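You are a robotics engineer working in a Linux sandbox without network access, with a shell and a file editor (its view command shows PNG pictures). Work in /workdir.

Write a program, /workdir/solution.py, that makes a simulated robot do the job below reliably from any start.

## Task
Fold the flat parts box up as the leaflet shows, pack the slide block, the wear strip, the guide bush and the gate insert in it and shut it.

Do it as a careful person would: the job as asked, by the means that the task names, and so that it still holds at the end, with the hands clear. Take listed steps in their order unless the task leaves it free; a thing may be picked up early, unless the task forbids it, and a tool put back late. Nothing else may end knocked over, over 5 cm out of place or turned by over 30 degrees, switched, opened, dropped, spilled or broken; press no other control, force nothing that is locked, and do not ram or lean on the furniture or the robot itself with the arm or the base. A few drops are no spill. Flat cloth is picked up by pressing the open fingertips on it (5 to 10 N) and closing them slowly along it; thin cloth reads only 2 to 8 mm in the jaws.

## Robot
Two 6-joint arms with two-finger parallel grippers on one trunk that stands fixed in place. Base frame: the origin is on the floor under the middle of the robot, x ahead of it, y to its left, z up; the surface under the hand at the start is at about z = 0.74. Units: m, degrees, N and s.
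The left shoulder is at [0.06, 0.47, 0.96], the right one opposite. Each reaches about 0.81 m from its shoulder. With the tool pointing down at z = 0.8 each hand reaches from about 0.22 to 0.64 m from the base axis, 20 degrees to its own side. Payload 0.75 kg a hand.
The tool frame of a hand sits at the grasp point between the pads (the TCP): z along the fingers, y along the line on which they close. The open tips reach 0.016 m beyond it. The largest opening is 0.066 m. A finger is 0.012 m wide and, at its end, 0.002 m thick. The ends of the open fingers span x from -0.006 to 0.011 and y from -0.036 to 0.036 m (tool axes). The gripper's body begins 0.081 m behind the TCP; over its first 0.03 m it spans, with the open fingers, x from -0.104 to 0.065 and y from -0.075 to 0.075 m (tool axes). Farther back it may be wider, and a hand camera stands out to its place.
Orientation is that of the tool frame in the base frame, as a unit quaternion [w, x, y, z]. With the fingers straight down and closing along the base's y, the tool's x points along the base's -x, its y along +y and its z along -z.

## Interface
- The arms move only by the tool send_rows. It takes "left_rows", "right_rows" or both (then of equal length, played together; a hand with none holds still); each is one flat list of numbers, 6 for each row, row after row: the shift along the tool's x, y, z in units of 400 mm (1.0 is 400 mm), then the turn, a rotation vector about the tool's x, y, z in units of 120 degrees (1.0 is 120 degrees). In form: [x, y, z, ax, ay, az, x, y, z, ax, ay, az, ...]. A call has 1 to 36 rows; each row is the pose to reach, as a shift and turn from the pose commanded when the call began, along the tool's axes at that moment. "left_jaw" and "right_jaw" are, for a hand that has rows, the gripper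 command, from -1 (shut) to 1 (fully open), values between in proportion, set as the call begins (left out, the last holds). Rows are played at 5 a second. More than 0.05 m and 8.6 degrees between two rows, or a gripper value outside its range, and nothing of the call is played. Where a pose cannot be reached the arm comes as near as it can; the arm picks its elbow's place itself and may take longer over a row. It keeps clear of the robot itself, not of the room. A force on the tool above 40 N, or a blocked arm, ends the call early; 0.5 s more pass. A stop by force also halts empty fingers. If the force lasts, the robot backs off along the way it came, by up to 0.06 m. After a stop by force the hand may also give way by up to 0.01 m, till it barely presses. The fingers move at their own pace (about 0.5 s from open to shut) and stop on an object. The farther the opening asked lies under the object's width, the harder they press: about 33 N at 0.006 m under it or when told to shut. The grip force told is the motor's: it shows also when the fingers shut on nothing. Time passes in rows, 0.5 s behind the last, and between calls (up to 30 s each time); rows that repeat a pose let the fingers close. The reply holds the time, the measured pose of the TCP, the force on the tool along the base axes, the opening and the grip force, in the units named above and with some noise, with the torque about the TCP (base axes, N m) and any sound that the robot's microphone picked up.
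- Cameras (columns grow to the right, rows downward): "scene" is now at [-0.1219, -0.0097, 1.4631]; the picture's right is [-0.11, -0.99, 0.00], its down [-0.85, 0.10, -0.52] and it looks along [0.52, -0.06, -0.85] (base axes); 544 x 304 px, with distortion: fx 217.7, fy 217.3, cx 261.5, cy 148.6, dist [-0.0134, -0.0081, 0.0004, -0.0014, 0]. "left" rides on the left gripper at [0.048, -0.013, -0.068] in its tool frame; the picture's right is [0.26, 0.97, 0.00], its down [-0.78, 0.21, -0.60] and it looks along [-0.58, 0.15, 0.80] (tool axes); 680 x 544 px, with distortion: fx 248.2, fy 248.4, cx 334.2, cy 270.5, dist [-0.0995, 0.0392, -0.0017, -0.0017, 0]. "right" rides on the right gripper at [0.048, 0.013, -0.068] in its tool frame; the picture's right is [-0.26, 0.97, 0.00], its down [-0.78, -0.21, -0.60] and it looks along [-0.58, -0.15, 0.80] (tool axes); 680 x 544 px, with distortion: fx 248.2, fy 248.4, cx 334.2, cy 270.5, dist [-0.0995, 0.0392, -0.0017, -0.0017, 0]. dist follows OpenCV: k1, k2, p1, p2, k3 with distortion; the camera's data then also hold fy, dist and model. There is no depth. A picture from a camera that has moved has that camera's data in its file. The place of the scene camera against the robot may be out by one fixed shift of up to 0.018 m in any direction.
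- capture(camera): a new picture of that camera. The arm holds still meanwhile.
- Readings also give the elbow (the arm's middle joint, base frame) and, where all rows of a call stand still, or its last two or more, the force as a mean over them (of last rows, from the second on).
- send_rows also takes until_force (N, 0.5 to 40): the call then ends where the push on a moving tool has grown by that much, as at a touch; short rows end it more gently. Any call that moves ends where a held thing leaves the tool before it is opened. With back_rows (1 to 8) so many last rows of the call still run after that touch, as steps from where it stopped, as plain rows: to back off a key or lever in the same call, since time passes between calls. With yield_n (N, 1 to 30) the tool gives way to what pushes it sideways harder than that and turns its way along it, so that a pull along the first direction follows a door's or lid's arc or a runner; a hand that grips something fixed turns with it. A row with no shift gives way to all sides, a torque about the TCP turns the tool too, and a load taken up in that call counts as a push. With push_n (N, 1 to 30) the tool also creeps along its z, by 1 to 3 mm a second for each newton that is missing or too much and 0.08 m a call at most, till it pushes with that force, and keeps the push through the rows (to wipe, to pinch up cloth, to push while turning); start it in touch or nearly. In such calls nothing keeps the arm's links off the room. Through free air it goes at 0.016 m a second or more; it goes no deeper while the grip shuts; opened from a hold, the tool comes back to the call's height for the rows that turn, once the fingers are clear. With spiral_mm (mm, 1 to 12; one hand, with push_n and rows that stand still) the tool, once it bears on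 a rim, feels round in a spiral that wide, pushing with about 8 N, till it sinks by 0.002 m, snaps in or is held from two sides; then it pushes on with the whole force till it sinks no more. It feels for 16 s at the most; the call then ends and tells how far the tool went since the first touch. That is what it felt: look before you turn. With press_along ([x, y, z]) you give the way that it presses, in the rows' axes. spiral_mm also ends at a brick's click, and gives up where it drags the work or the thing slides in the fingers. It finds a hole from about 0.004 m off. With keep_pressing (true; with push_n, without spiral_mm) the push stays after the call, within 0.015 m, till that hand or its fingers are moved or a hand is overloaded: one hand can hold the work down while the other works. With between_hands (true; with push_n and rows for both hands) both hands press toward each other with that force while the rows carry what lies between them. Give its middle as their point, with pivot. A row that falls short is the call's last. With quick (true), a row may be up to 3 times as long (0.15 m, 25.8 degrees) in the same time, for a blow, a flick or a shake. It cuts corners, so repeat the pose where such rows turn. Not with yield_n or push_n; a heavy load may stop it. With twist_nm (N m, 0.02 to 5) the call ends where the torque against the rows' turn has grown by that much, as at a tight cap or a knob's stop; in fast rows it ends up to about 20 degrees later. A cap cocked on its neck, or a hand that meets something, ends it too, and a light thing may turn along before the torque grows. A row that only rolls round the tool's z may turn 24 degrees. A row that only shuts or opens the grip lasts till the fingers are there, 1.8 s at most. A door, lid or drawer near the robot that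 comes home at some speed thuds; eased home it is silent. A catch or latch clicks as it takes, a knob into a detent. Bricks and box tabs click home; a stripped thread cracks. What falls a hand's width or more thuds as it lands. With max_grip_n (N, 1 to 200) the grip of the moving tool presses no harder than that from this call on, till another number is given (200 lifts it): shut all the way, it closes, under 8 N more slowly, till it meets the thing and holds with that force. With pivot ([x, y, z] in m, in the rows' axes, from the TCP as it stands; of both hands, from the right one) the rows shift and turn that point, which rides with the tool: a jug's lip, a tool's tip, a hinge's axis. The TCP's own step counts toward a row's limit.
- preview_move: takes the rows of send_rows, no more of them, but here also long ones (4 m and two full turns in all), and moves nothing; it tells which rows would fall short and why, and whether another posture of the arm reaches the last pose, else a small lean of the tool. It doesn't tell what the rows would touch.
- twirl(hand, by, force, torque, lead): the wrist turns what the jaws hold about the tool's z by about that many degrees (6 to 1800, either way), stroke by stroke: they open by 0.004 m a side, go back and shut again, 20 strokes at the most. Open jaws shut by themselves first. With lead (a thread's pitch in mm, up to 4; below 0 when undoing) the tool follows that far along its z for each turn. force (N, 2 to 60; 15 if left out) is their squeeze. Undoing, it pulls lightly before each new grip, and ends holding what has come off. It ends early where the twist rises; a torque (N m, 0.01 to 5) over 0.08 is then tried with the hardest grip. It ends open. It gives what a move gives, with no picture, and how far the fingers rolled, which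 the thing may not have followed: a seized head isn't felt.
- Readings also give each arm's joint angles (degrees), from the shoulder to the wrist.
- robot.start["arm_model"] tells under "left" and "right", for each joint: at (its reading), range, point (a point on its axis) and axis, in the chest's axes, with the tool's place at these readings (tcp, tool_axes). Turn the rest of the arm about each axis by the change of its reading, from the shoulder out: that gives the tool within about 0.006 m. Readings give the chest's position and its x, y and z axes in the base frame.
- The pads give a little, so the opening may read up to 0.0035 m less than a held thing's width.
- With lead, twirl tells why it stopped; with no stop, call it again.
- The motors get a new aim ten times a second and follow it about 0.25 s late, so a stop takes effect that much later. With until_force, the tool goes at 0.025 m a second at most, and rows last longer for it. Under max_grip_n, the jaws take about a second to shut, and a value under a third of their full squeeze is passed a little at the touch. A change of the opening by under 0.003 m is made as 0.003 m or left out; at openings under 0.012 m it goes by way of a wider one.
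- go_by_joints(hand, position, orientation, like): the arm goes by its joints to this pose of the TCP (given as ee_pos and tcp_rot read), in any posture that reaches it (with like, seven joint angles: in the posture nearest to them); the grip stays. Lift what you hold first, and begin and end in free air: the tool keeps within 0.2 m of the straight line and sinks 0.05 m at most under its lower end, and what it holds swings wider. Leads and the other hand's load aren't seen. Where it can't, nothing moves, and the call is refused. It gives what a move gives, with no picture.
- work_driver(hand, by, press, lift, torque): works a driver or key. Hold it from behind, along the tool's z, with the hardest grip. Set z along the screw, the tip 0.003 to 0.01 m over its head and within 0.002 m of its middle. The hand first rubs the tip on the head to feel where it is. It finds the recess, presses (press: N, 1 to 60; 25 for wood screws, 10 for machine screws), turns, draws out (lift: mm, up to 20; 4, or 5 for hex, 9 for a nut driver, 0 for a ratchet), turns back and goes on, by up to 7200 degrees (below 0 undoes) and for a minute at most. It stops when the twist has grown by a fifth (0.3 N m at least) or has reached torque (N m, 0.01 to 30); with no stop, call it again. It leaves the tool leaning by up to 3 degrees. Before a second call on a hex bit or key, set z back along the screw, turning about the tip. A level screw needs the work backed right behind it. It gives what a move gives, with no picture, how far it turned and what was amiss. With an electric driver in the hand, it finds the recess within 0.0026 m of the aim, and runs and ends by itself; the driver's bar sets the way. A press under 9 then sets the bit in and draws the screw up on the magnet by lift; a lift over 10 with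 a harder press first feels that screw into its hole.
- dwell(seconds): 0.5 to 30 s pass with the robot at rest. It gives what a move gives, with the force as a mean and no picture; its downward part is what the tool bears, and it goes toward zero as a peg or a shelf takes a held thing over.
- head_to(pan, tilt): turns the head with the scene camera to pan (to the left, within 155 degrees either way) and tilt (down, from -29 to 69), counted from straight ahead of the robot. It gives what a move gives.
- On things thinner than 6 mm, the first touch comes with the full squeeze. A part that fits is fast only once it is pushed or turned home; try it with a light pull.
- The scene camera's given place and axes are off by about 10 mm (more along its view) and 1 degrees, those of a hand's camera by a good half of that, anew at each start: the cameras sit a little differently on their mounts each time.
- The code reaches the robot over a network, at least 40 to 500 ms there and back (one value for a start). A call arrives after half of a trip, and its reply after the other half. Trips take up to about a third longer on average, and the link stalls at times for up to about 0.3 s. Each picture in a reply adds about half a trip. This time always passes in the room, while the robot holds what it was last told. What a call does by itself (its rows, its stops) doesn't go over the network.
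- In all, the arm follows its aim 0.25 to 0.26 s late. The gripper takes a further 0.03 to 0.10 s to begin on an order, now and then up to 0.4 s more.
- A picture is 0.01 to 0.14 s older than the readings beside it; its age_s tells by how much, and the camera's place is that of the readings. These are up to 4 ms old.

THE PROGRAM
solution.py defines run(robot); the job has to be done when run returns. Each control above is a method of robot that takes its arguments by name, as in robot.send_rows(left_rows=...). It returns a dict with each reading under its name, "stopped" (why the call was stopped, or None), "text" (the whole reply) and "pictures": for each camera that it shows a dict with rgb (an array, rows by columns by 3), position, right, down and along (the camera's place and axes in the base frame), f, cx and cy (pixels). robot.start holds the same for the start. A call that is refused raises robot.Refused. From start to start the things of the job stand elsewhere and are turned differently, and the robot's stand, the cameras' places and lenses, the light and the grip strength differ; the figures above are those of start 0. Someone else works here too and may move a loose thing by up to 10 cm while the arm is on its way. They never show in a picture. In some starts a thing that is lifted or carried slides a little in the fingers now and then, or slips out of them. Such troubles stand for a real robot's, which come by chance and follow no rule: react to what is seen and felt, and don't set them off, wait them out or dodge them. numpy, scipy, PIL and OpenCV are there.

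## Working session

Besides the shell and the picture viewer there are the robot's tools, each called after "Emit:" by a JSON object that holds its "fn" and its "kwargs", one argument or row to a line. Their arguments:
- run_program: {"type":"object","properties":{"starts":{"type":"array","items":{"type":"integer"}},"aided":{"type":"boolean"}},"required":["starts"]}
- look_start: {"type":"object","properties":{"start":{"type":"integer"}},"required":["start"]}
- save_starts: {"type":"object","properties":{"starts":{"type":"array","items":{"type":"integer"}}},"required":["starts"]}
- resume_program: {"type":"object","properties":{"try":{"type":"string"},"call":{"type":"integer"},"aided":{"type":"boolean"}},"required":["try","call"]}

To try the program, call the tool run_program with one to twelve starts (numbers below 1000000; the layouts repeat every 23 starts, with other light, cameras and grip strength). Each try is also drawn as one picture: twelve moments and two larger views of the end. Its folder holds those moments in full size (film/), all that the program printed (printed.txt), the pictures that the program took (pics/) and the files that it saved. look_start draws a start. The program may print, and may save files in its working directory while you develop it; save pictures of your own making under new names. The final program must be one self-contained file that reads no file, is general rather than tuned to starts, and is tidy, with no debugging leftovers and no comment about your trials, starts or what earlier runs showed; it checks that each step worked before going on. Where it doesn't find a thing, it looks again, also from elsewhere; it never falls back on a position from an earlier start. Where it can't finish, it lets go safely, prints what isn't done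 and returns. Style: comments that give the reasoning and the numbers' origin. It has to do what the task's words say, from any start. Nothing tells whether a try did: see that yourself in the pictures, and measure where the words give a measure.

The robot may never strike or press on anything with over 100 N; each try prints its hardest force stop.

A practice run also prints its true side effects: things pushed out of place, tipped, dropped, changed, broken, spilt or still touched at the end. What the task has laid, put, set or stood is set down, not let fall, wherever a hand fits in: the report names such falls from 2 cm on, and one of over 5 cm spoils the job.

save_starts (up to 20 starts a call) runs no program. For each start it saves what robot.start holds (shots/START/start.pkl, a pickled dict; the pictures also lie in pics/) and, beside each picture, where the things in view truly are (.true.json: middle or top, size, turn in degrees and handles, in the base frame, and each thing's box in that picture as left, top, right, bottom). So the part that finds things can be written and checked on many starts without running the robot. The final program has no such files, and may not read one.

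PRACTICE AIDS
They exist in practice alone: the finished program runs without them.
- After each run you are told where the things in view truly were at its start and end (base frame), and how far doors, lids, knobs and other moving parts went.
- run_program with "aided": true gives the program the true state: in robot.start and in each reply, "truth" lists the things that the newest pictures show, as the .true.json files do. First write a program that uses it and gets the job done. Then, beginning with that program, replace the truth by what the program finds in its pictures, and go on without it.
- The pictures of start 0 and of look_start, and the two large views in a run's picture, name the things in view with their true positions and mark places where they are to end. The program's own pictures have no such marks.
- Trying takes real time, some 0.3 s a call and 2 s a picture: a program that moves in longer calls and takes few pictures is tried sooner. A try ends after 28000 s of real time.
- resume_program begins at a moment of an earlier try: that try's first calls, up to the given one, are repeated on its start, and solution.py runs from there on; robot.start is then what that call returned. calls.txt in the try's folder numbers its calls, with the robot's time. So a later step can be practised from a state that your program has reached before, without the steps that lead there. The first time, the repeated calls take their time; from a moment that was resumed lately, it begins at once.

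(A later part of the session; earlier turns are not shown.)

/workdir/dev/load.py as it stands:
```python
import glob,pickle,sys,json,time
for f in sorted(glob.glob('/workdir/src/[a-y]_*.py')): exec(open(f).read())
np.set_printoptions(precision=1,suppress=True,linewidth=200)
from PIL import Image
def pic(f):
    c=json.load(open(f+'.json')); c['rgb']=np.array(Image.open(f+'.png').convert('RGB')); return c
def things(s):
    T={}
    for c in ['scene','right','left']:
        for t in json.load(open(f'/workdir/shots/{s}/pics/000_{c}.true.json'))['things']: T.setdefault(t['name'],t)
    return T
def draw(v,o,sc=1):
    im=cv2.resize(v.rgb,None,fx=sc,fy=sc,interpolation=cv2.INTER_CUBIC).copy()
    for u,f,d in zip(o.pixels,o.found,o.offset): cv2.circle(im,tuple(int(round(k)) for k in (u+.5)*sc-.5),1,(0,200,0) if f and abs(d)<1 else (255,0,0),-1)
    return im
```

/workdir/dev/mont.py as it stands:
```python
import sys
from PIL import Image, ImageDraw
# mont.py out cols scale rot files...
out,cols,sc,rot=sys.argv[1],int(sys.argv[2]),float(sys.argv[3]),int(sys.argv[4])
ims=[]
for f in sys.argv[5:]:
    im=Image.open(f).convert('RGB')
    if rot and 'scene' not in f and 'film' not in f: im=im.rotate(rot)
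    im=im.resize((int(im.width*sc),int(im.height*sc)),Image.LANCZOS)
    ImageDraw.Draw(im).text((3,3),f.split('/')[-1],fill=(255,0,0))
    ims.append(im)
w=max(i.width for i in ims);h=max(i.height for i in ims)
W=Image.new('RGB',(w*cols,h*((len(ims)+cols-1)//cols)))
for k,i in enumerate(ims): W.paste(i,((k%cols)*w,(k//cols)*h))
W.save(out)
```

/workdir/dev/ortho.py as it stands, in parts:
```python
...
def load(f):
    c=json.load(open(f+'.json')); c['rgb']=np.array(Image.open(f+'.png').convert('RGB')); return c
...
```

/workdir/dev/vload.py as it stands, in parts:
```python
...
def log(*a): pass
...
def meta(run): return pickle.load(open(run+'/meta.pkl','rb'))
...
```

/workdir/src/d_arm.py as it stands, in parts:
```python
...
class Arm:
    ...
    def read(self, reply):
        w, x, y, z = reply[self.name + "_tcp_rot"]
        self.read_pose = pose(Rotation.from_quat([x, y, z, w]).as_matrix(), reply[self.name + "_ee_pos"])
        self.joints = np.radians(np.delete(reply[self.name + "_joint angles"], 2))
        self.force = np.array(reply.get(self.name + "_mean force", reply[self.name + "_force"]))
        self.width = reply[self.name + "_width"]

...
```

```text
truly, parts that move: flat parts box right back ear turns from 90 (shut) to 0 (open) degrees: 0 at the start, -24 to 156.3 on the way, 89.6 at the end; flat parts box right side turns from 90 (shut) to 0 (open) degrees: 0 at the start, 0 to 148 on the way, 89.2 at the end; flat parts box back wall turns from 90 (shut) to 0 (open) degrees: -0 at the start, -1.5 to 90.5 on the way, 87.4 at the end; flat parts box right lid wing turns from 90 (shut) to 0 (open) degrees: 0 at the start, -0.1 to 170.4 on the way, 93.3 at the end; flat parts box right front ear turns from 90 (shut) to 0 (open) degrees: -0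 at the start, -23.9 to 157 on the way, 89.6 at the end; flat parts box lid turns from 90 (shut) to 0 (open) degrees: 0 at the start, -1.1 to 92.7 on the way, 92.7 at the end; flat parts box front wall turns from 90 (shut) to 0 (open) degrees: -0 at the start, -1.5 to 90.6 on the way, 89.5 at the end; flat parts box wall top turns from 90 (shut) to 0 (open) degrees: -0 at the start, -0 to 81.2 on the way, 80.6 at the end
mishap: stopped in row 3 (right hand): the force on the tool passed its limit at 40 N (the readings are from after the stop); the commanded pose is now the measured one
mishap: stopped in row 3 (right hand): the force on the tool passed its limit at 40 N (the readings are from after the stop); the commanded pose is now the measured one
mishap: stopped in row 5 (left hand): the held thing left the tool; the commanded pose is now the measured one
The box is folded, packed and shut.

start 112: the program ran to its end; ended at 1690 s after 890 calls; force stops 0; side effects: none; picture: runs/081_start112/film.png
truly, at the start (base frame, m): flat parts box middle [0.339, -0.151, 0.741], turned -79.0 degrees; slide block middle [0.481, 0.127, 0.761], turned -177.0 degrees; flat parts box inside top [0.341, -0.15, 0.743], turned -79.0 degrees; wear strip middle [0.384, 0.209, 0.76], turned -177.0 degrees; guide bush middle [0.389, 0.122, 0.761], turned -177.0 degrees; gate insert middle [0.476, 0.214, 0.76], turned -177.0 degrees; flat parts box left side middle [0.317, -0.037, 0.741], turned to 0.0 degrees (shut 90.0, open 0.0); flat parts box left back ear middle [0.411, -0.018, 0.741], turned to 0.0 degrees (shut 90.0, open 0.0); flat parts box back wall middle [0.434, -0.132, 0.741], turned to -0.0 degrees (shut 90.0, open 0.0); flat parts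 box left front ear middle [0.221, -0.055, 0.741], turned to -0.0 degrees (shut 90.0, open 0.0); flat parts box front wall middle [0.245, -0.169, 0.741], turned to -0.0 degrees (shut 90.0, open 0.0); flat parts box wall top middle [0.217, -0.174, 0.741], turned to -0.0 degrees (shut 90.0, open 0.0); flat parts box left lid wing middle [0.506, -0.01, 0.741], turned to 0.0 degrees (shut 90.0, open 0.0); flat parts box inner wall middle [0.191, -0.18, 0.741], turned to -0.0 degrees (shut 90.0, open 0.0); flat parts box lid middle [0.523, -0.115, 0.741], turned to -0.0 degrees (shut 90.0, open 0.0); flat parts box right side middle [0.362, -0.265, 0.741], turned to 0.0 degrees (shut 90.0, open 0.0)
truly, at the end (base frame, m): flat parts box middle [0.333, -0.15, 0.741], turned -158.0 degrees; slide block middle [0.379, -0.167, 0.752], turned 111.0 degrees; flat parts box inside top [0.333, -0.152, 0.743], turned -158.0 degrees; wear strip middle [0.314, -0.191, 0.751], turned 111.0 degrees; guide bush middle [0.357, -0.112, 0.752], turned -95.0 degrees; gate insert middle [0.29, -0.138, 0.751], turned -158.0 degrees; flat parts box right back ear middle [0.299, -0.238, 0.766], turned to 89.6 degrees (shut 90.0, open 0.0); flat parts box back wall middle [0.36, -0.217, 0.766], turned to 87.4 degrees (shut 90.0, open 0.0); flat parts box right lid wing middle [0.254, -0.187, 0.772], turned to 89.9 degrees (shut 90.0, open 0.0); grey kit board middle [0.433, 0.177, 0.746], turned -177.0 degrees; flat parts box lid middle [0.336, -0.157, 0.79], turned to 92.6 degrees (shut 90.0, open 0.0); flat parts box right side middle [0.248, -0.185, 0.766], turned to 89.2 degrees (shut 90.0, open 0.0); flat parts box left back ear middle [0.418, -0.189, 0.766], turned to 89.6 degrees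 (shut 90.0, open 0.0); flat parts box left lid wing middle [0.413, -0.122, 0.772], turned to 95.7 degrees (shut 90.0, open 0.0); flat parts box wall top middle [0.307, -0.087, 0.791], turned to 80.4 degrees (shut 90.0, open 0.0); flat parts box right front ear middle [0.249, -0.11, 0.766], turned to 89.6 degrees (shut 90.0, open 0.0)
truly, parts that move: flat parts box left side turns from 90 (shut) to 0 (open) degrees: 0 at the start, 0 to 146.7 on the way, 89.2 at the end; flat parts box left back ear turns from 90 (shut) to 0 (open) degrees: 0 at the start, -20.4 to 157.1 on the way, 89.6 at the end; flat parts box back wall turns from 90 (shut) to 0 (open) degrees: -0 at the start, -1.3 to 90.5 on the way, 87.4 at the end; flat parts box left front ear turns from 90 (shut) to 0 (open) degrees: -0 at the start, -20.2 to 159.8 on the way, 89.6 at the end; flat parts box front wall turns from 90 (shut) to 0 (open) degrees: -0 at the start, -1.4 to 90.7 on the way, 89.5 at the end; flat parts box wall top turns from 90 (shut) to 0 (open) degrees: -0 at the start, -0 to 82.9 on the way, 80.4 at the end; flat parts box left lid wing turns from 90 (shut) to 0 (open) degrees: 0 at the start, 0 to 172 on the way, 95.7 at the end; flat parts box inner wall turns from 90 (shut) to 0 (open) degrees: -0 at the start, -0.3 to 140.7 on the way, 98.7 at the end
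The box is folded, packed and shut.
```

```bash
cd /workdir; cp -r src dev/src_081; python3 dev/show.py 81:103 13 16 | cut -c1-150 | grep -v '^ *seen' | head -110
```

```text
== 081_start103
STEP 13 pack the slide block call 628 t=996 real 1721
 parts 632 strip 0.80 [-309 -191 9] e5 z-11 | block 0.79 [-227 -295 21] e2 z0 | bush 0.76 [-327 -279 10] e8 z-11 | insert 0.75 [-213 -210 20] e2 z0
 parts 635 block 0.80 [-227 -295 21] e2 z0 | insert 0.74 [-213 -210 20] e2 z0 | bush 0.73 [-317 -280 21] e1 z0 | strip 0.71 [-302 -196 20] e4 z0
 MISHAP the slide block and its place are not both within reach
 slide to [330 -100 y-155] R
 grip 1.8 [-0.6 0.2 0.6] seen 658 fit 0.87 err 0 1 -0 | [328.5 -101.9 y-155.0]
 parts 662 block 0.84 [-247 -220 21] e2 z0 | insert 0.76 [-223 -137 20] e4 z0 | bush 0.73 [-334 -194 21] e1 z0
 parts 665 block 0.82 [-246 -219 21] e2 z0 | insert 0.77 [-222 -136 20] e3 z0 | bush 0.75 [-334 -194 21] e1 z0 | strip 0.69 [-308 -113 20] e6 z0
 parts 668 insert 0.81 [-223 -136 20] e2 z0 | block 0.76 [-246 -219 21] e2 z0
 left ease 6 room 8 w 32 lean 22
 width 31 [1 -0. 1]
 STOP 1, the hardest at 40 N / stopped in row 7 (left hand): the held thing left the tool; 
 MISHAP stopped in row 7 (left hand): the held thing left the tool; 
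 parts 687 insert 0.76 [-223 -136 20] e2 z0 | block 0.75 [-205 -176 21] e4 z-7 | bush 0.74 [-334 -195 21] e1 z0
 parts 690 insert 0.75 [-223 -136 20] e2 z0 | bush 0.74 [-335 -194 21] e1 z0 | strip 0.71 [-310 -111 20] e3 z0
 parts 693 strip 0.80 [-309 -112 20] e4 z0 | bush 0.75 [-343 -193 10] e8 z-11 | insert 0.74 [-223 -136 20] e2 z0 | block 0.71 [-207 -175 21] e3 z-7
 parts 696 strip 0.80 [-310 -112 20] e4 z0 | insert 0.75 [-223 -136 20] e2 z0 | block 0.72 [-206 -177 21] e5 z-7
 parts 699 insert 0.83 [-223 -136 20] e2 z0 | block 0.67 [-200 -177 21] e8 z-7
 left ease 6 room 3 w 32 lean 22
 MISHAP a finger has come down on something beside the slide block
 parts 715 block 0.86 [-206 -166 21] e2 z0 | strip 0.81 [-310 -112 20] e4 z0 | bush 0.73 [-341 -194 10] e6 z-11 | insert 0.73 [-225 -130 20] e3 z0
 parts 718 block 0.85 [-206 -166 21] e2 z0 | strip 0.81 [-310 -112 20] e4 z0 | insert 0.74 [-226 -130 20] e2 z0
 parts 721 block 0.84 [-206 -166 21] e2 z0 | insert 0.83 [-225 -130 20] e2 z0
 left ease 6 room 5 w 32 lean 22
 MISHAP a finger has come down on something beside the slide block
 STOP 2, the hardest at 40 N / stopped in row 1 (left hand): the force on the tool passed its limit at 40 N ; 
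 parts 738 block 0.86 [-206 -166 21] e2 z0 | strip 0.81 [-310 -112 20] e4 z0 | insert 0.75 [-226 -126 20] e2 z0 | bush 0.73 [-342 -194 10] e6 z-11
 parts 741 block 0.84 [-206 -166 21] e2 z0 | strip 0.77 [-310 -111 20] e3 z0 | insert 0.76 [-226 -126 20] e2 z0 | bush 0.74 [-335 -193 21] e1 z0
 parts 744 block 0.83 [-206 -166 21] e2 z0 | insert 0.83 [-226 -126 20] e2 z0
 left ease 6 room 4 w 32 lean 22
 MISHAP a finger has come down on something beside the slide block
 parts 763 block 0.86 [-207 -166 21] e2 z0 | strip 0.81 [-311 -111 20] e2 z0 | insert 0.74 [-228 -122 20] e2 z0 | bush 0.73 [-342 -193 10] e5 z-11
 parts 766 block 0.84 [-207 -166 21] e2 z0 | strip 0.81 [-310 -112 20] e4 z0 | insert 0.74 [-228 -122 20] e2 z0
 parts 769 block 0.83 [-207 -166 21] e2 z0 | insert 0.82 [-228 -122 20] e2 z0
 left ease 6 room 3 w 32 lean 22
 MISHAP a finger has come down on something beside the slide block
 parts 788 block 0.85 [-207 -165 21] e1 z0 | strip 0.81 [-311 -111 20] e2 z0 | insert 0.74 [-228 -118 20] e2 z0 | bush 0.73 [-342 -193 10] e5 z-11
 parts 791 block 0.84 [-206 -166 21] e2 z0 | strip 0.81 [-310 -112 20] e4 z0 | insert 0.74 [-229 -119 20] e2 z0
 parts 794 insert 0.83 [-229 -119 20] e2 z0 | block 0.83 [-206 -166 21] e2 z0
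 left ease 6 room 3 w 32 lean 22
 MISHAP a finger has come down on something beside the slide block
 parts 810 block 0.85 [-207 -165 21] e1 z0 | strip 0.81 [-311 -110 20] e2 z0 | insert 0.74 [-231 -112 20] e2 z0 | bush 0.73 [-335 -193 21] e1 z0
 parts 813 block 0.83 [-207 -166 21] e2 z0 | strip 0.81 [-311 -111 20] e3 z0 | insert 0.74 [-231 -112 20] e2 z0
 parts 816 insert 0.83 [-231 -112 20] e2 z0 | block 0.83 [-207 -166 21] e2 z0
 left ease 6 room 4 w 32 lean 22
 width 31 [0 0 0]
 carried 31 [-1 1. -0]
 down 31 [-1 1 -2] [-9 18. 3]
 parts 834 block 0.79 [-36 28 12] e1 z-0
STEP 14 pack the wear strip call 841 t=1354 real 2283
 parts 845 strip 0.83 [-312 -112 20] e2 z0 | insert 0.80 [-233 -114 20] e3 z0 | bush 0.75 [-343 -196 10] e7 z-11
 parts 848 strip 0.80 [-316 -108 9] e4 z-11 | insert 0.77 [-232 -115 20] e4 z0 | bush 0.75 [-336 -195 21] e2 z0
 parts 851 strip 0.86 [-318 -111 9] e5 z-11 | bush 0.82 [-345 -202 10] e13 z-11
 left ease 6 room 9 w 28 lean 22
 MISHAP a finger has come down on something beside the wear strip
 parts 867 strip 0.83 [-311 -112 20] e3 z0 | insert 0.80 [-234 -111 10] e2 z-10 | bush 0.75 [-343 -195 10] e7 z-11
 parts 870 strip 0.81 [-316 -107 9] e4 z-11 | insert 0.78 [-232 -114 20] e3 z0 | bush 0.75 [-336 -195 21] e2 z0
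 parts 873 strip 0.86 [-319 -111 9] e5 z-11 | bush 0.82 [-346 -202 10] e13 z-11
 left ease 6 room 9 w 28 lean 22
 MISHAP a finger has come down on something beside the wear strip
 parts 889 strip 0.83 [-312 -112 20] e2 z0 | insert 0.81 [-235 -111 10] e3 z-10 | bush 0.76 [-336 -195 21] e1 z0
 parts 892 strip 0.80 [-316 -107 9] e4 z-11 | insert 0.78 [-232 -115 20] e4 z0 | bush 0.76 [-336 -195 21] e2 z0
 parts 895 strip 0.86 [-319 -111 9] e6 z-11 | bush 0.82 [-345 -202 10] e12 z-11
 left ease 6 room 9 w 28 lean 22
 MISHAP a finger has come down on something beside the wear strip
 parts 912 strip 0.83 [-316 -109 9] e4 z-11 | insert 0.81 [-234 -111 10] e2 z-10 | bush 0.76 [-343 -196 10] e7 z-11
 parts 915 strip 0.80 [-316 -108 9] e4 z-11 | insert 0.78 [-232 -115 20] e4 z0 | bush 0.75 [-336 -195 21] e2 z0
 parts 918 strip 0.86 [-319 -112 9] e6 z-11 | bush 0.81 [-346 -203 10] e13 z-11
 left ease 6 room 10 w 28 lean 22
 MISHAP a finger has come down on something beside the wear strip
 parts 934 strip 0.83 [-311 -113 20] e3 z0 | insert 0.81 [-234 -111 10] e2 z-10 | bush 0.74 [-343 -196 10] e7 z-11
 parts 937 strip 0.80 [-311 -114 20] e5 z0 | insert 0.78 [-232 -115 20] e4 z0 | bush 0.75 [-336 -196 21] e2 z0
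 parts 940 strip 0.86 [-312 -111 20] e2 z0 | bush 0.81 [-336 -195 21] e1 z0
 left ease 6 room 9 w 28 lean 22
 width 27 [0 -0 0]
 carried 27 [0 0 0]
 down 27 [-2. 2 -4] [0 -0 3]
 parts 957 strip 0.86 [34 30 11] e1 z-0
STEP 15 pack the guide bush call 964 t=1541 real 2525
 parts 968 insert 0.80 [-232 -115 20] e5 z0 | bush 0.75 [-341 -193 10] e4 z-11
 parts 971 insert 0.78 [-232 -115 20] e5 z0 | bush 0.74 [-335 -195 21] e3 z0
 parts 974 bush 0.82 [-335 -195 21] e3 z0
 left ease 12 room 7 w 36 lean 12
 width 0 [0 0 -0. ]
 MISHAP the guide bush is not in the jaws
 parts 993 insert 0.79 [-232 -115 20] e4 z0 | bush 0.73 [-266 -202 21] e2 z0
 parts 996 insert 0.77 [-234 -110 10] e3 z-10 | bush 0.72 [-267 -200 21] e1 z0
 parts 999 bush 0.77 [-266 -200 21] e1 z0 | insert 0.68 [-233 -114 20] e3 z0
 left ease 12 room 7 w 36 lean 12
 width 35 [-0 0 1]
 carried 35 [-0 -0 0]
 down 35 [-1 0 -2] [-1 4 7. ]
 parts 1023 bush 0.73 [-36 -24 12] e1 z-0 | block 0.72 [-35 27 12] e1 z-0
STEP 16 pack the gate insert call 1030 t=1647 real 2674
 parts 1034 insert 0.75 [-238 -109 10] e6 z-10
 parts 1037 insert 0.75 [-233 -113 20] e2 z0
 parts 1040 insert 0.82 [-233 -113 20] e2 z0
 left ease 12 room 9 w 34 lean 12
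 width 33 [0 -0 1]
 carried 33 [-0 -1 0]
 down 33 [-0 0 -2] [-1 3 5]
 parts 1057 strip 0.86 [34 29 11] e0 z-0 | insert 0.82 [34 -23 11] e1 z0 | bush 0.79 [-37 -24 12] e2 z-0
```

```bash
cd /workdir; for s in 97 102 107 108; do python3 dev/show.py 81:$s 13 16 -v | cut -c1-150 | grep -v '^ *seen' | grep -B4 -A7 -E 'MISHAP' | grep -v '^ STOP'; echo; done; grep -c 'MISHAP.*left the tool' runs/07[6-9]_*/log.txt runs/08*/log.txt | grep -v ':0'
```

```text
 parts 777 bush 0.85 [-123 -254 21] e2 z0 | insert 0.85 [-127 -127 20] e1 z0 | block 0.78 [-63 -184 21] e1 z0
 right ease 21 room 9 w 32 lean 16
 width 31.8 [-0.3 0.5 0.4]
 MISHAP stopped in row 5 (right hand): the held thing left the tool; 
 slide to [300.0 -130.0 y-170.0] R
 route room 12 of 12
 route room 11 of 12
 grip 1.8 [0.2 0.3 1. ] seen 806 fit 0.93 err 0 -0 -0 | [302.6 -129.9 y-170.0]
 parts 810 block 0.86 [-55 -162 21] e3 z0 | strip 0.83 [-177 -201 20] e2 z0 | bush 0.76 [-103 -245 21] e3 z0 | insert 0.75 [-132 -123 20] e3 z0
 parts 813 block 0.84 [-55 -162 21] e3 z0 | strip 0.80 [-176 -202 20] e2 z0 | bush 0.78 [-103 -245 21] e3 z0 | insert 0.77 [-131 -123 20] e2 z0
 parts 817 bush 0.85 [-102 -249 21] e2 z0 | insert 0.85 [-130 -124 20] e1 z0 | block 0.79 [-53 -164 21] e1 z0
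--
 parts 845 strip 0.86 [-177 -201 20] e2 z0 | insert 0.82 [-132 -121 20] e3 z0 | bush 0.77 [-104 -245 21] e3 z0
 parts 848 strip 0.86 [-178 -202 20] e2 z0 | insert 0.84 [-133 -123 20] e2 z0
 left ease 6 room 6 w 28 lean 28
 width 0.0 [0.6 -0.4 1.3]
 MISHAP the wear strip is not in the jaws
 parts 867 strip 0.88 [-135 -184 9] e3 z-11 | insert 0.83 [-134 -120 10] e5 z-10 | bush 0.74 [-105 -246 21] e2 z0
 parts 870 strip 0.85 [-134 -186 20] e2 z0 | insert 0.80 [-133 -123 20] e3 z0 | bush 0.74 [-104 -245 21] e3 z0
 parts 874 strip 0.87 [-132 -187 20] e1 z0 | bush 0.83 [-103 -249 21] e2 z0
 right ease 8 room 9 w 28 lean 22
 width 27.6 [1.5 -0.7 1. ]
 carried 27.6 [-0.3 0.8 0.9]
 down 27.6 [0.1 0.9 -1.3] [-1.6 -1.5 7.8]

 parts 809 insert 0.86 [-159 -156 20] e1 z0
 left ease 10 room 9 w 34 lean 12
 width 33.8 [0.9 -0.1 0.4]
 MISHAP stopped in row 6 (left hand): the held thing left the tool; 
 parts 834 insert 0.84 [-151 -155 10] e1 z-10 | bush 0.80 [-33 -28 10] e2 z-2
 parts 837 insert 0.83 [-150 -156 20] e1 z0
 parts 840 insert 0.86 [-150 -155 20] e1 z0
 left ease 10 room 9 w 34 lean 12
 width 33.8 [1.8 1.4 0.1]
 carried 33.8 [-0.7 -0.6 0.1]
 down 33.8 [0.5 1.1 -1.4] [0.2 -1.4 1.9]

 parts 841 strip 0.87 [-198 -291 9] e2 z-11 | insert 0.80 [-224 -383 10] e2 z-10 | bush 0.78 [-281 -270 21] e2 z0
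 parts 844 strip 0.87 [-197 -293 20] e2 z0 | insert 0.81 [-221 -381 20] e2 z0 | bush 0.80 [-281 -269 21] e2 z0
 parts 847 strip 0.89 [-197 -294 20] e2 z0 | bush 0.87 [-281 -270 21] e2 z0
 left ease 2 room -8 w 28 lean 34
 MISHAP a finger has come down on something beside the wear strip
 slide to [330.0 -100.0 y-155.0] R
 route room 100 of 15
 route room 100 of 15
 grip 2.0 [-0.2 -1.3 1.4] seen 874 fit 0.90 err 1 -1 0 | [332.8 -101.1 y-156.0]
 parts 878 strip 0.86 [-225 -234 9] e2 z-11 | insert 0.80 [-223 -326 10] e2 z-10 | bush 0.79 [-275 -211 21] e1 z0
 parts 881 strip 0.88 [-222 -237 20] e2 z0 | insert 0.83 [-220 -325 20] e2 z0 | bush 0.77 [-275 -211 21] e1 z0
 parts 884 strip 0.88 [-222 -238 20] e2 z0 | bush 0.83 [-275 -211 21] e1 z0
--
 parts 952 insert 0.84 [-221 -325 20] e1 z0
 left ease 12 room 10 w 34 lean 12
 width 33.9 [-0.3 0.6 0.8]
 MISHAP stopped in row 5 (left hand): the held thing left the tool; 
 parts 969 insert 0.79 [-225 -330 10] e3 z-10
 parts 972 insert 0.82 [-223 -332 20] e3 z0
 parts 975 insert 0.84 [-224 -333 20] e1 z0
 left ease 11 room 10 w 34 lean 12
 width 33.5 [0.9 -0.1 0.9]
 carried 33.5 [-0.4 0.8 -0.2]
 down 33.5 [-0.2 -0.6 -1.6] [-0.1 0.3 1.7]

 parts 819 insert 0.83 [-281 -177 20] e2 z0
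 left ease 10 room 5 w 34 lean 24
 width 33.9 [-0.4 -0.2 1.3]
 MISHAP stopped in row 5 (left hand): the held thing left the tool; 
 slide to [330.0 -100.0 y-155.0] R
 route room 19 of 15
 route room 20 of 15
 grip 1.9 [0.5 -0.5 1.5] seen 855 fit 0.83 err 0 -0 -0 | [332.6 -105.0 y-154.0]
 parts 859 insert 0.77 [-291 -102 10] e7 z-10
 parts 862 insert 0.79 [-286 -106 20] e2 z0
 parts 865 insert 0.80 [-286 -106 20] e2 z0

runs/076_start35/log.txt:1
runs/079_start47/log.txt:1
runs/079_start61/log.txt:1
runs/080_start69/log.txt:1
runs/080_start77/log.txt:1
runs/080_start83/log.txt:1
runs/080_start86/log.txt:1
runs/080_start88/log.txt:1
runs/080_start90/log.txt:1
runs/081_start102/log.txt:1
runs/081_start103/log.txt:1
runs/081_start107/log.txt:1
runs/081_start108/log.txt:1
runs/081_start97/log.txt:1
```

```bash
cd /workdir; cat dev/vload.py; cat > /tmp/q.py <<'EOF'
import pickle,glob,re,numpy as np
P=['slide block','wear strip','guide bush','gate insert']
for d in sorted(glob.glob('runs/07[6-9]_*')+glob.glob('runs/08*')):
    L=open(d+'/log.txt').read().split('\n'); step=0; last=0; ev=[]
    for l in L:
        m=re.match(r'STEP (\d+)',l)
        if m: step=int(m[1])
        m=re.match(r'  parts (\d+)',l)
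        if m: last=int(m[1])
        if 'MISHAP' in l and ('left the tool' in l or 'not in the jaws' in l) and 13<=step<=16: ev.append((step,last,l[9:60]))
    if not ev: continue
    V=pickle.load(open(d+'/meta.pkl','rb'))['views']
    for step,n,l in ev:
        name=P[step-13]
        def tr(vs):
            for v in vs:
                for t in v['truth'] or []:
                    if t['name']==name: return t
        a=tr([v for v in V[::-1] if v['n']<=n]); b=tr([v for v in V if v['n']>n])
        print(d[5:],name,l[:45],'| moved %.0f'%(1000*np.hypot(*np.subtract(a['centre'],b['centre'])[:2])),'z',b['centre'][2],'tilt',b.get('tilt'),'dyaw',b['yaw']-a['yaw'],n)
print(a)
EOF
python3 /tmp/q.py
```

```text
exec(open('/workdir/dev/load.py').read())
import os
def log(*a): pass
_d=open('/workdir/dev/dbg.py').read().replace("LOG=open('log.txt','w')","LOG=open('/dev/null','w')"); exec(_d)
def vload(f):
    d=pickle.load(open(f,'rb')); c=d['camera']
    rgb=d['rgb'] if 'rgb' in d else cv2.imdecode(d['png'],1)
    v=View(dict(rgb=rgb,f=d['focal'][0],fy=d['focal'][1],cx=d['centre'][0],cy=d['centre'][1],dist=d['dist'],right=c[:3,0],down=c[:3,1],along=c[:3,2],position=c[:3,3]))
    b=d['box'] and Box(**d['box']); return v,b,true_box(d,b),d
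def rview(run,m):
    c=m['camera']; rgb=cv2.imread(f"{run}/v{m['n']:04d}.jpg")[...,::-1].copy()
    v=View(dict(rgb=rgb,f=m['focal'][0],fy=m['focal'][1],cx=m['centre'][0],cy=m['centre'][1],dist=m['dist'],right=c[:3,0],down=c[:3,1],along=c[:3,2],position=c[:3,3])); v.n=m['n']; return v
def meta(run): return pickle.load(open(run+'/meta.pkl','rb'))
def overlay(v,box,k=1):
    im=cv2.resize(v.rgb,None,fx=k,fy=k,interpolation=cv2.INTER_CUBIC); o=Outline(v,box); o.snap(2)
    for p,f,d in zip(o.pixels,o.found,o.offset): cv2.circle(im,tuple(int(a) for a in (p+.5)*k),1,(0,255,0) if f and abs(d)<1.2 else (255,0,0),-1)
    return im
def save(f,im): cv2.imwrite(f,im[...,::-1])
def fitcases(pattern):
    import glob
    for run in sorted(glob.glob('/workdir/runs/'+pattern)):
        M=meta(run); V={m['n']:m for m in M['views']}
        for f in M['fits']:
            if f['true'] and f['views']: yield run,f,(lambda run=run,f=f,V=V:[rview(run,V[n]) for n in f['views']]),Box(**f['prior']),Box(**f['got']),Box(**f['true']).changed(shift=M['off'])
076_start33 slide block the slide block is not in the jaws | moved 6 z 0.761 tilt 0 dyaw 0.0 730
076_start35 gate insert the gate insert is not in the jaws | moved 91 z 0.76 tilt 0 dyaw 2.0 1000
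079_start51 gate insert the gate insert is not in the jaws | moved 88 z 0.76 tilt 0 dyaw -3.0 766
080_start72 guide bush the guide bush is not in the jaws | moved 82 z 0.761 tilt 0 dyaw 13.0 920
080_start83 wear strip stopped in row 5 (left hand): the held thing  | moved 5 z 0.76 tilt 0 dyaw 3.0 939
080_start83 gate insert the gate insert is not in the jaws | moved 90 z 0.76 tilt 0 dyaw 0.0 1038
080_start86 gate insert the gate insert is not in the jaws | moved 69 z 0.76 tilt 0 dyaw -4.0 1100
081_start102 gate insert stopped in row 6 (left hand): the held thing  | moved 9 z 0.76 tilt 0 dyaw 10.0 809
081_start103 slide block stopped in row 7 (left hand): the held thing  | moved 61 z 0.768 tilt 32 dyaw 22.0 668
081_start103 guide bush the guide bush is not in the jaws | moved 70 z 0.761 tilt 0 dyaw -8.0 974
081_start107 gate insert stopped in row 5 (left hand): the held thing  | moved 8 z 0.76 tilt 0 dyaw 6.0 952
081_start108 gate insert stopped in row 5 (left hand): the held thing  | moved 6 z 0.76 tilt 0 dyaw 3.0 819
081_start97 slide block stopped in row 5 (right hand): the held thing | moved 4 z 0.761 tilt 0 dyaw 3.0 777
081_start97 wear strip the wear strip is not in the jaws | moved 48 z 0.76 tilt 0 dyaw 6.0 848
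{'name': 'wear strip', 'centre': [0.439, 0.099, 0.76], 'size': [0.054, 0.028, 0.016], 'yaw': 69.0, 'tilt': 0, 'foot_top_z': [0.752, 0.768]}
```

```bash
cd /workdir; python3 dev/mont.py /tmp/m.png 2 1 0 runs/081_start103/v0668.jpg runs/081_start103/v0690.jpg runs/081_start103/v0699.jpg runs/081_start103/v0851.jpg; ls -la /tmp/m.png
```

```text
-rw-r--r-- 1 agent agent 1220737 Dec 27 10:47 /tmp/m.png
```

View /tmp/m.png

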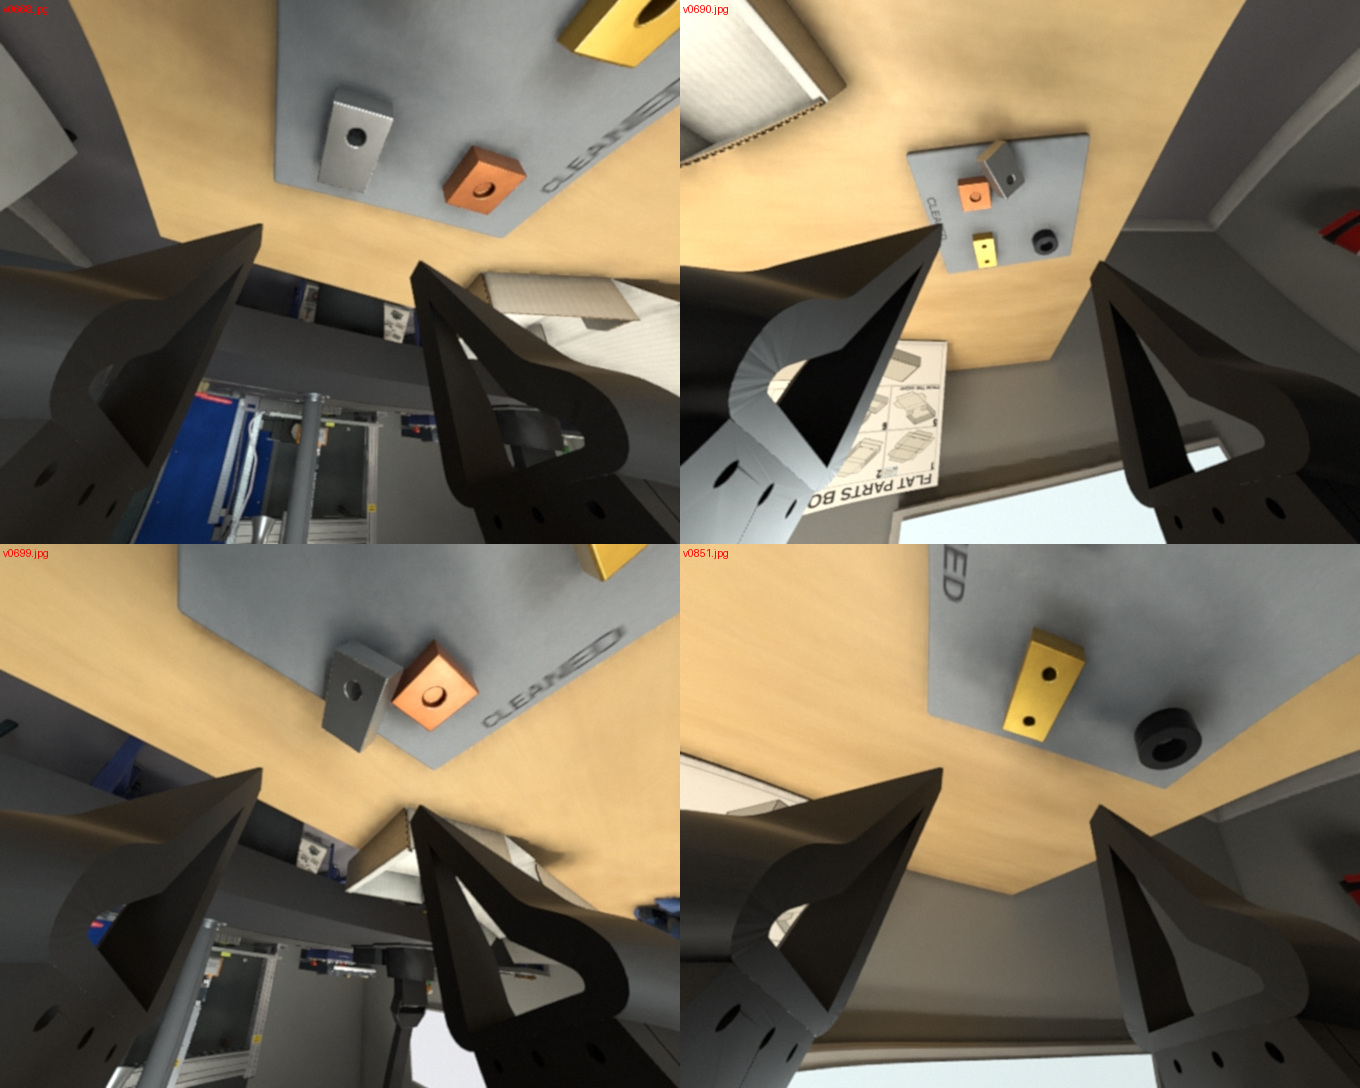

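```bash
cd /workdir; for s in 93 96 97 99 100 101 102 103 105 107 108 112; do echo -n "== $s: "; python3 dev/show.py 81:$s 8 8 -v | grep -E 'pressed|SOUND|MISHAP|^ roll|^ pump|STOP' | sed -E 's/pressed [0-9.]+ \[[^]]*\]/P/; s/STOP [0-9]+, the hardest at [0-9]+ N . //; s/stopped in //; s/: the force on.*/ F/; s/SOUND [0-9]+ heard://' | cut -c1-50 | tr '\n' ';' ; echo; done; echo; python3 - <<'EOF'
import glob,re,collections
for d in sorted(glob.glob('/workdir/runs/08[01]_*')):
    c=collections.OrderedDict(); step=0; prev=''; out=[]
    for l in open(d+'/log.txt'):
        m=re.match(r'STEP (\d+)',l)
        if m: step=int(m[1])
        m=re.match(r' (pump|bend|ear|roll|lift|shut|slide)',l)
        if m: c.setdefault(step,[]).append(m[1][0] if m[1]!='slide' else '>'); prev=m[1]
        if 'MISHAP' in l and step not in (13,14,15,16): c.setdefault(step,[]).append('!')
        if 'WRONG' in l: c.setdefault(step,[]).append('W')
    print(d[-12:],' '.join('%d:%s'%(k,''.join(v)) for k,v in c.items()))
EOF
```

```text
== 93:  pump front; roll; P [1.1 -1.9 -1.4];  click, click;
== 96:  pump front; roll; P [2. -1.4 -1. ];  click, click;
== 97:  pump front; roll; P [1.3 -1.1 -0.5]; P [0.1 -2.9 -0.3]; row 4 (right hand) F; P [0.1 -2.9 -1.4]; P [0. -2.2 -0.6]; row 3 (right hand) F; roll; row 4 (right hand): the held thing left the tool;; P [1.8 -2. -0.8]; P [0.2 -1.6 -1.7];  click, click;
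== 99:  pump front; roll; P [2.4 -1.9 -0.4]; P [1.7 -2.2 -0.1];  click, click;
== 100:  pump front; roll; P [1.3 -1.5 -0.2]; P [0.6 -3.9 0.4];  click, click;
== 101:  pump front; roll; P [0.4 -1.4 -1.3]; P [0.7 -2.3 -2.1];  click, click;
== 102:  pump front; roll; P [1.9 -3.9 -2.1];  click, click;
== 103:  pump front; roll; P [1.4 -1.1 -1.1]; P [0.2 -3.2 -0.9];  click, click; STOP heard: click, click / 1, the hardest at 40 N;
== 105:  pump front; row 3 (right hand) F; MISHAP row 3 (right hand) F; pump front; roll; P [0.8 -1. -0.7]; P [1.9 -2. -0.5];  click, click; STOP heard: click, click / 2, the hardest at 40 N;
== 107:  pump front; roll; P [2. -2.5 0.5]; P [0.7 -4.3 0.4];  click, click;
== 108:  pump front; row 3 (right hand) F; MISHAP row 3 (right hand) F; pump front; row 3 (right hand) F; MISHAP row 3 (right hand) F; pump front; roll; P [0.7 -2.1 -0. ];  click, click;
== 112:  pump front; roll; P [2.2 -2.5 -1. ]; P [1.1 -2.5 -1.1];  click, click;

/080_start69 1:>>ppp!>b 2:pb!>bb 3:e 4:>e 5:e 6:e 7:>pb!W>b!>b 8:>p>r!>r!>r>r 9:>pb 10:pb 11:>pb 12:l 17:ss
/080_start71 1:>WWWW>pp!>b!>b 2:pb 3:e 4:>e 5:e 6:e 7:>p>pb 8:>p>r 9:>pb 10:pb 11:>pb 12:l 17:ss
/080_start72 1:>WWWWp>b!>b 2:pb 3:e 4:>e 5:e 6:e 7:p>pb 8:>p>rr 9:>ppb 10:>ppb 11:>pb 12:l 15:> 17:s!Ws
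/080_start75 1:>>pb 2:pb 3:e 4:>e 5:e 6:e 7:pb 8:p>r 9:>pb 10:ppb 11:>pb 12:l 17:s
/080_start77 1:>>pbb 2:pppb 3:e 4:>e 5:e 6:e 7:p>b!W>b!>b 8:pp>r!W>WWrWWW 9:>ppb 10:>pb 11:>pb 12:>l 17:s
/080_start81 1:>WWWW>ppb 2:pb 3:>e 4:>e 5:e 6:e 7:>pp>b 8:>p>p>r!>r!>r 9:>pb 10:ppb 11:>pb 12:l 13:> 17:s
/080_start83 1:>pb 2:pb 3:e 4:>e 5:e 6:e 7:>p>b 8:>p>rrr 9:>pb 10:pb 11:>pb 12:l 13:> 17:s!Ws
/080_start86 1:>WWWW>pp!>b 2:pbb 3:e 4:>e 5:e 6:e 7:pb 8:>p!>p>r!W>Wp>r 9:>ppb 10:>ppb 11:>pb!WW>b 12:>l 17:s
/080_start87 1:>Wp!>b 2:pb 3:e 4:>e 5:e 6:e 7:>p>p>pb 8:>p>r!>r>r 9:>ppb 10:>pb 11:>pb 12:l 13:> 17:s
/080_start88 1:>p!>b 2:pb 3:e 4:>e 5:e 6:e 7:>pb!W>b 8:p!p>r 9:>pb 10:pb 11:>pb 12:l 13:> 17:s
/080_start90 1:>pb 2:pb 3:e 4:>e 5:e 6:e 7:p>b 8:p>r 9:>pb!>b 10:ppb 11:>pb 12:l 17:s
/080_start91 1:>W>ppb 2:pb 3:e 4:>e 5:e 6:e 7:>p>p>b 8:>p>r 9:>pb 10:>ppb 11:>pb 12:l 13:> 17:s
081_start100 1:>W>p!p>p>p>pb 2:ppb 3:e 4:>e 5:e 6:e 7:pppb 8:>p>r 9:>pb 10:pb 11:>pb 12:>l 17:s
081_start101 1:>pb 2:ppbb 3:>e 4:>e 5:e 6:e 7:pp!>b 8:p>r 9:>pb 10:pppb 11:>pb 12:l 17:s
081_start102 1:>Wpb 2:pb 3:e 4:>e 5:e 6:e 7:pp>b 8:p>r 9:>pb 10:pb 11:>pb 12:>l 17:s
081_start103 1:>pb 2:pb 3:e 4:>e 5:e 6:e 7:pb 8:>p>r 9:>pb 10:pb 11:>pb 12:l 13:> 17:s
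081_start105 1:>WW>pb 2:pb 3:e 4:>e 5:e 6:e 7:pb 8:p!>p>r 9:>pb 10:pb 11:>pb 12:l 17:s
081_start107 1:>WWWW>ppb 2:pb 3:e 4:>e 5:ee 6:e 7:>p>b 8:>p>r 9:>pb 10:ppb 11:>pbb 12:l 14:> 17:s
081_start108 1:>WWWW>pb 2:pb 3:e 4:>e 5:e 6:e 7:pb 8:p!>p!p>r 9:>pb 10:pb 11:>pb 12:l 16:> 17:s
081_start112 1:pb 2:>pb 3:e 4:>e 5:e 6:e 7:>pb 8:>p>rW 9:>ppb 10:>pb 11:>pb 12:l 17:s
/081_start93 1:>p!>ppb 2:pbbb 3:e 4:>e 5:e 6:e 7:>p>p>b 8:>p>r 9:>ppb 10:>ppb 11:>p!>b 12:>l 17:s
/081_start96 1:>ppb 2:pb 3:>eWWWW>e 4:>e 5:e 6:e 7:>p>pb 8:>p>r 9:>ppb 10:>pb 11:>pb 12:l 17:s
/081_start97 1:>p>pb 2:pb 3:e 4:>e 5:e 6:e 7:ppb 8:p>r>r 9:>pb 10:pb 11:>pb 12:l 13:> 17:s
/081_start99 1:>>ppb 2:pbb 3:e 4:>e 5:e 6:e 7:ppb 8:p>r 9:>pb 10:pb 11:>pb 12:l 17:s
```

```bash
cd /workdir; python3 dev/show.py 81:100 1 1 -v | cut -c1-140 | grep -v 'route room\|drag'; python3 dev/show.py 81:93 2 2 | cut -c1-140;  python3 dev/show.py 81:96 3 3 | cut -c1-140
```

```text
== 081_start100
STEP 1 raise the right side call 68 t=109 real 230
 slide to [335.0 -300.0 y-66.0]
 seen 71 fit 0.97 err 1 -1 -0 | [442.9 -313.0 y-167.0]
 seen 83 fit 0.06 err 19 -42 12 WRONG | [285.9 -239.0 y-85.0]
 seen 86 fit 0.96 err 2 0 -1 | [285.9 -239.0 y-85.0]
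 slide to [335.0 -300.0 y-66.0]
 seen 89 fit 0.96 err 2 0 -1 | [285.9 -239.0 y-85.0]
 seen 99 fit 0.93 err 1 0 -1 | [333.9 -292.0 y-68.0]
 pump right side
 seen 102 fit 0.94 err 1 -0 -1 | [333.9 -292.0 y-68.0]
 STOP 1, the hardest at 40 N / stopped in row 3 (right hand): the force on the tool passed its limit at 40 N ; 
 MISHAP stopped in row 3 (right hand): the force on the tool passed its limit at 40 N ; 
 seen 117 fit 0.95 doubt 1.1 err 1 -1 -0 | [333.9 -290.0 y-69.0]
 pump right side
 seen 120 fit 0.96 err 1 -1 -0 | [333.9 -290.0 y-69.0]
 . squeezed (span 62.5) A (-14.1 2.3) B (44.4 -0.6) w 58.6 g 9.1 [5.7 -6.8 20.4]
 . tilted A (-27.1 2.6) B (17.0 8.6) w 44.6 g 0.0 [6. 1.9 6.5]
 . tilted A (-27.6 3.2) B (7.3 25.0) w 41.2 g 0.0 [0.2 -12.1 33.3]
 . squeezed (span 60.5) A (-16.0 2.5) B (40.6 -0.5) w 56.7 g 8.3 [3.9 -5.9 17.1]
 . tilted A (-24.3 3.7) B (9.6 29.7) w 42.8 g 0.1 [2.3 -6.8 20.1]
 seen 138 fit 0.94 doubt 1.2 err 1 -1 -0 | [327.9 -258.0 y-75.0]
 slide to [335.0 -300.0 y-66.0]
 seen 141 fit 0.93 err 1 -0 -0 | [327.9 -258.0 y-75.0]
 seen 152 fit 0.90 err 1 0 -1 | [329.9 -296.0 y-68.0]
 pump right side
 seen 155 fit 0.92 err 1 0 -1 | [329.9 -296.0 y-68.0]
 . squeezed (span 62.5) A (-15.6 2.1) B (44.4 -0.9) w 60.1 g 8.1 [4.6 -7.9 18.9]
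 . tilted A (-26.4 2.9) B (18.1 8.9) w 45.0 g 0.1 [1.9 -0.2 5.9]
 . tilted A (-27.0 3.0) B (7.6 25.2) w 41.2 g 0.0 [-0.6 -11.8 34.8]
 . squeezed (span 60.5) A (-17.4 2.4) B (40.8 -0.7) w 58.3 g 7.2 [3.7 -5.7 16.8]
 . tilted A (-25.8 3.6) B (5.9 28.0) w 40.0 g 0.0 [4.1 -5.3 18.1]
 seen 176 fit 0.95 doubt 1.2 err 0 -1 -1 | [323.9 -263.0 y-73.0]
 slide to [335.0 -300.0 y-66.0]
 seen 179 fit 0.94 err 0 -0 -1 | [323.9 -263.0 y-73.0]
 seen 189 fit 0.91 err 1 0 -1 | [330.9 -296.0 y-67.0]
 pump right side
 seen 192 fit 0.92 err 1 0 -1 | [330.9 -296.0 y-67.0]
 . squeezed (span 62.5) A (-16.5 2.7) B (45.1 -0.6) w 61.7 g 8.7 [4.3 -8.4 22.4]
 . tilted A (-24.9 2.8) B (20.2 9.0) w 45.6 g 0.2 [3.4 -0.1 9.6]
 . tilted A (-25.6 3.2) B (9.0 25.4) w 41.2 g 0.1 [2. -12.2 30.6]
 . squeezed (span 60.5) A (-18.3 2.3) B (41.8 -0.8) w 60.1 g 9.2 [2. -7.2 19. ]
 . tilted A (-26.5 3.5) B (7.8 30.0) w 43.4 g 0.0 [3.2 -5.3 17. ]
 seen 209 fit 0.94 doubt 1.1 err 0 -1 -1 | [325.9 -265.0 y-73.0]
 slide to [335.0 -300.0 y-66.0]
 seen 212 fit 0.93 err 0 -0 -1 | [325.9 -265.0 y-73.0]
 seen 224 fit 0.92 err 1 0 -1 | [323.9 -296.0 y-70.0]
 pump right side
 seen 227 fit 0.93 err 1 0 -1 | [323.9 -296.0 y-70.0]
 . squeezed (span 62.5) A (-14.8 2.1) B (45.6 -1.0) w 60.5 g 8.8 [4.9 -8.1 26.7]
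 . tilted A (-22.3 2.6) B (35.9 11.1) w 58.9 g 8.6 [1.5 -6.9 15. ]
 . tilted A (-24.8 3.2) B (11.3 26.0) w 42.8 g 0.1 [3.6 -8.4 24.7]
 . squeezed (span 60.5) A (-18.4 2.3) B (42.0 -0.7) w 60.5 g 8.8 [4.2 -7.1 22.9]
 . tilted A (-23.6 3.5) B (19.0 37.0) w 54.2 g 7.1 [5.2 -8.3 27. ]
 seen 246 fit 0.96 doubt 1.2 err 1 -1 -1 | [321.9 -264.0 y-76.0] RS=22
 bend right side
 seen 249 fit 0.98 err 1 -1 -1 | [321.9 -264.0 y-76.0]
 grip 7.7 [1.4 -0.8 0.7] risen 2.5 [0.9 -4.7 -2.2]
 flatten 13 [4.3 -4.9 27.2] [4. -1.5 2.8]
 seen 271 fit 0.90 doubt 0.8 err 0 -1 -0 | [326.9 -258.0 y-78.0] RS=80 RBE=-9 RFE=-9
== 081_start93
STEP 2 raise the left side call 178 t=264 real 487
 pump left side
 seen 199 fit 0.96 doubt 0 err 0 1 -0 | [344 -244 y-76] LS=23
 bend left side
 grip 7.8 [-0.7 -0.2 -0.7] risen 2.7 [-3.1 3.1 -1.6]
 flatten 13 [-3 2 20] [2 1 0]
 seen 224 fit 0.96 doubt 0 err -0 0 0 | [353 -249 y-73] LS=76 LBE=-4 LFE=-3
 bend left side
 grip 1.9 [1.2 0.5 1.3] flatten 13 [0.8 6.9 18.3] [3.8 1.8 2.6]
 seen 242 fit 0.97 doubt 0 err 0 0 -0 | [363 -267 y-70] LFE=-5
 bend left side
 grip 1.9 [-0.2 0.3 0.6] flatten 13 [2.5 7.1 19.4] [1.4 1.2 1.2]
 seen 260 fit 0.97 doubt 2 err 0 0 -1 | [370 -278 y-68] LS=86 LBE=-8 LFE=-8
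== 081_start96
STEP 3 turn the right front ear in call 190 t=290 real 530
 slide to [335 -300 y-66] RS
 seen 193 fit 0.97 err -0 -1 -0 | [356 -238 y-79]
 grip 2.0 [0.5 1.3 2.4] seen 206 fit 0.97 err -0 -1 0 | [335.4 -300.0 y-66.0]
 ear right front ear
 grip 2.0 [0.3 -0.5 1.3] [0.6 -0.4 0.6]
 [0 0. 0]
 [0 -1 -0]
 [-2 0. -2]
 seen 224 fit 0.19 doubt 1 err -49 18 23 RFE-40 WRONG | [395 -327 y-97] RS=82 RFE=61
 seen 227 fit 0.13 doubt 2 err -27 42 24 RFE-32 WRONG | [395 -327 y-97]
 seen 236 fit 0.18 doubt 0 err -26 32 23 RFE+5 WRONG | [395 -327 y-97]
 seen 236 fit 0.17 doubt 1 err -18 28 17 RS+11 RFE-44 LS+9 WRONG | [395 -327 y-97]
 search 0.71
 seen 247 fit 0.96 doubt 0 err 0 -1 0 | [395 -327 y-97]
 slide to [335 -300 y-66] RS
 route room -3 of -3
 seen 250 fit 0.97 err 0 -1 0 | [395 -327 y-97]
 route room -3 of -3
 grip 2.0 [-0.5 1.1 1. ] seen 263 fit 0.97 err -0 -1 -0 | [335.4 -300.0 y-66.0]
 ear right front ear
 grip 2.2 [0.8 0.3 1.5] [-3.4 -0.6 -1.3]
 [0 0 0]
 [0 -1 0]
 [-2 -0 -2]
 seen 283 fit 0.98 doubt 0 err -1 -1 0 | [349 -300 y-71] RFE=82
```

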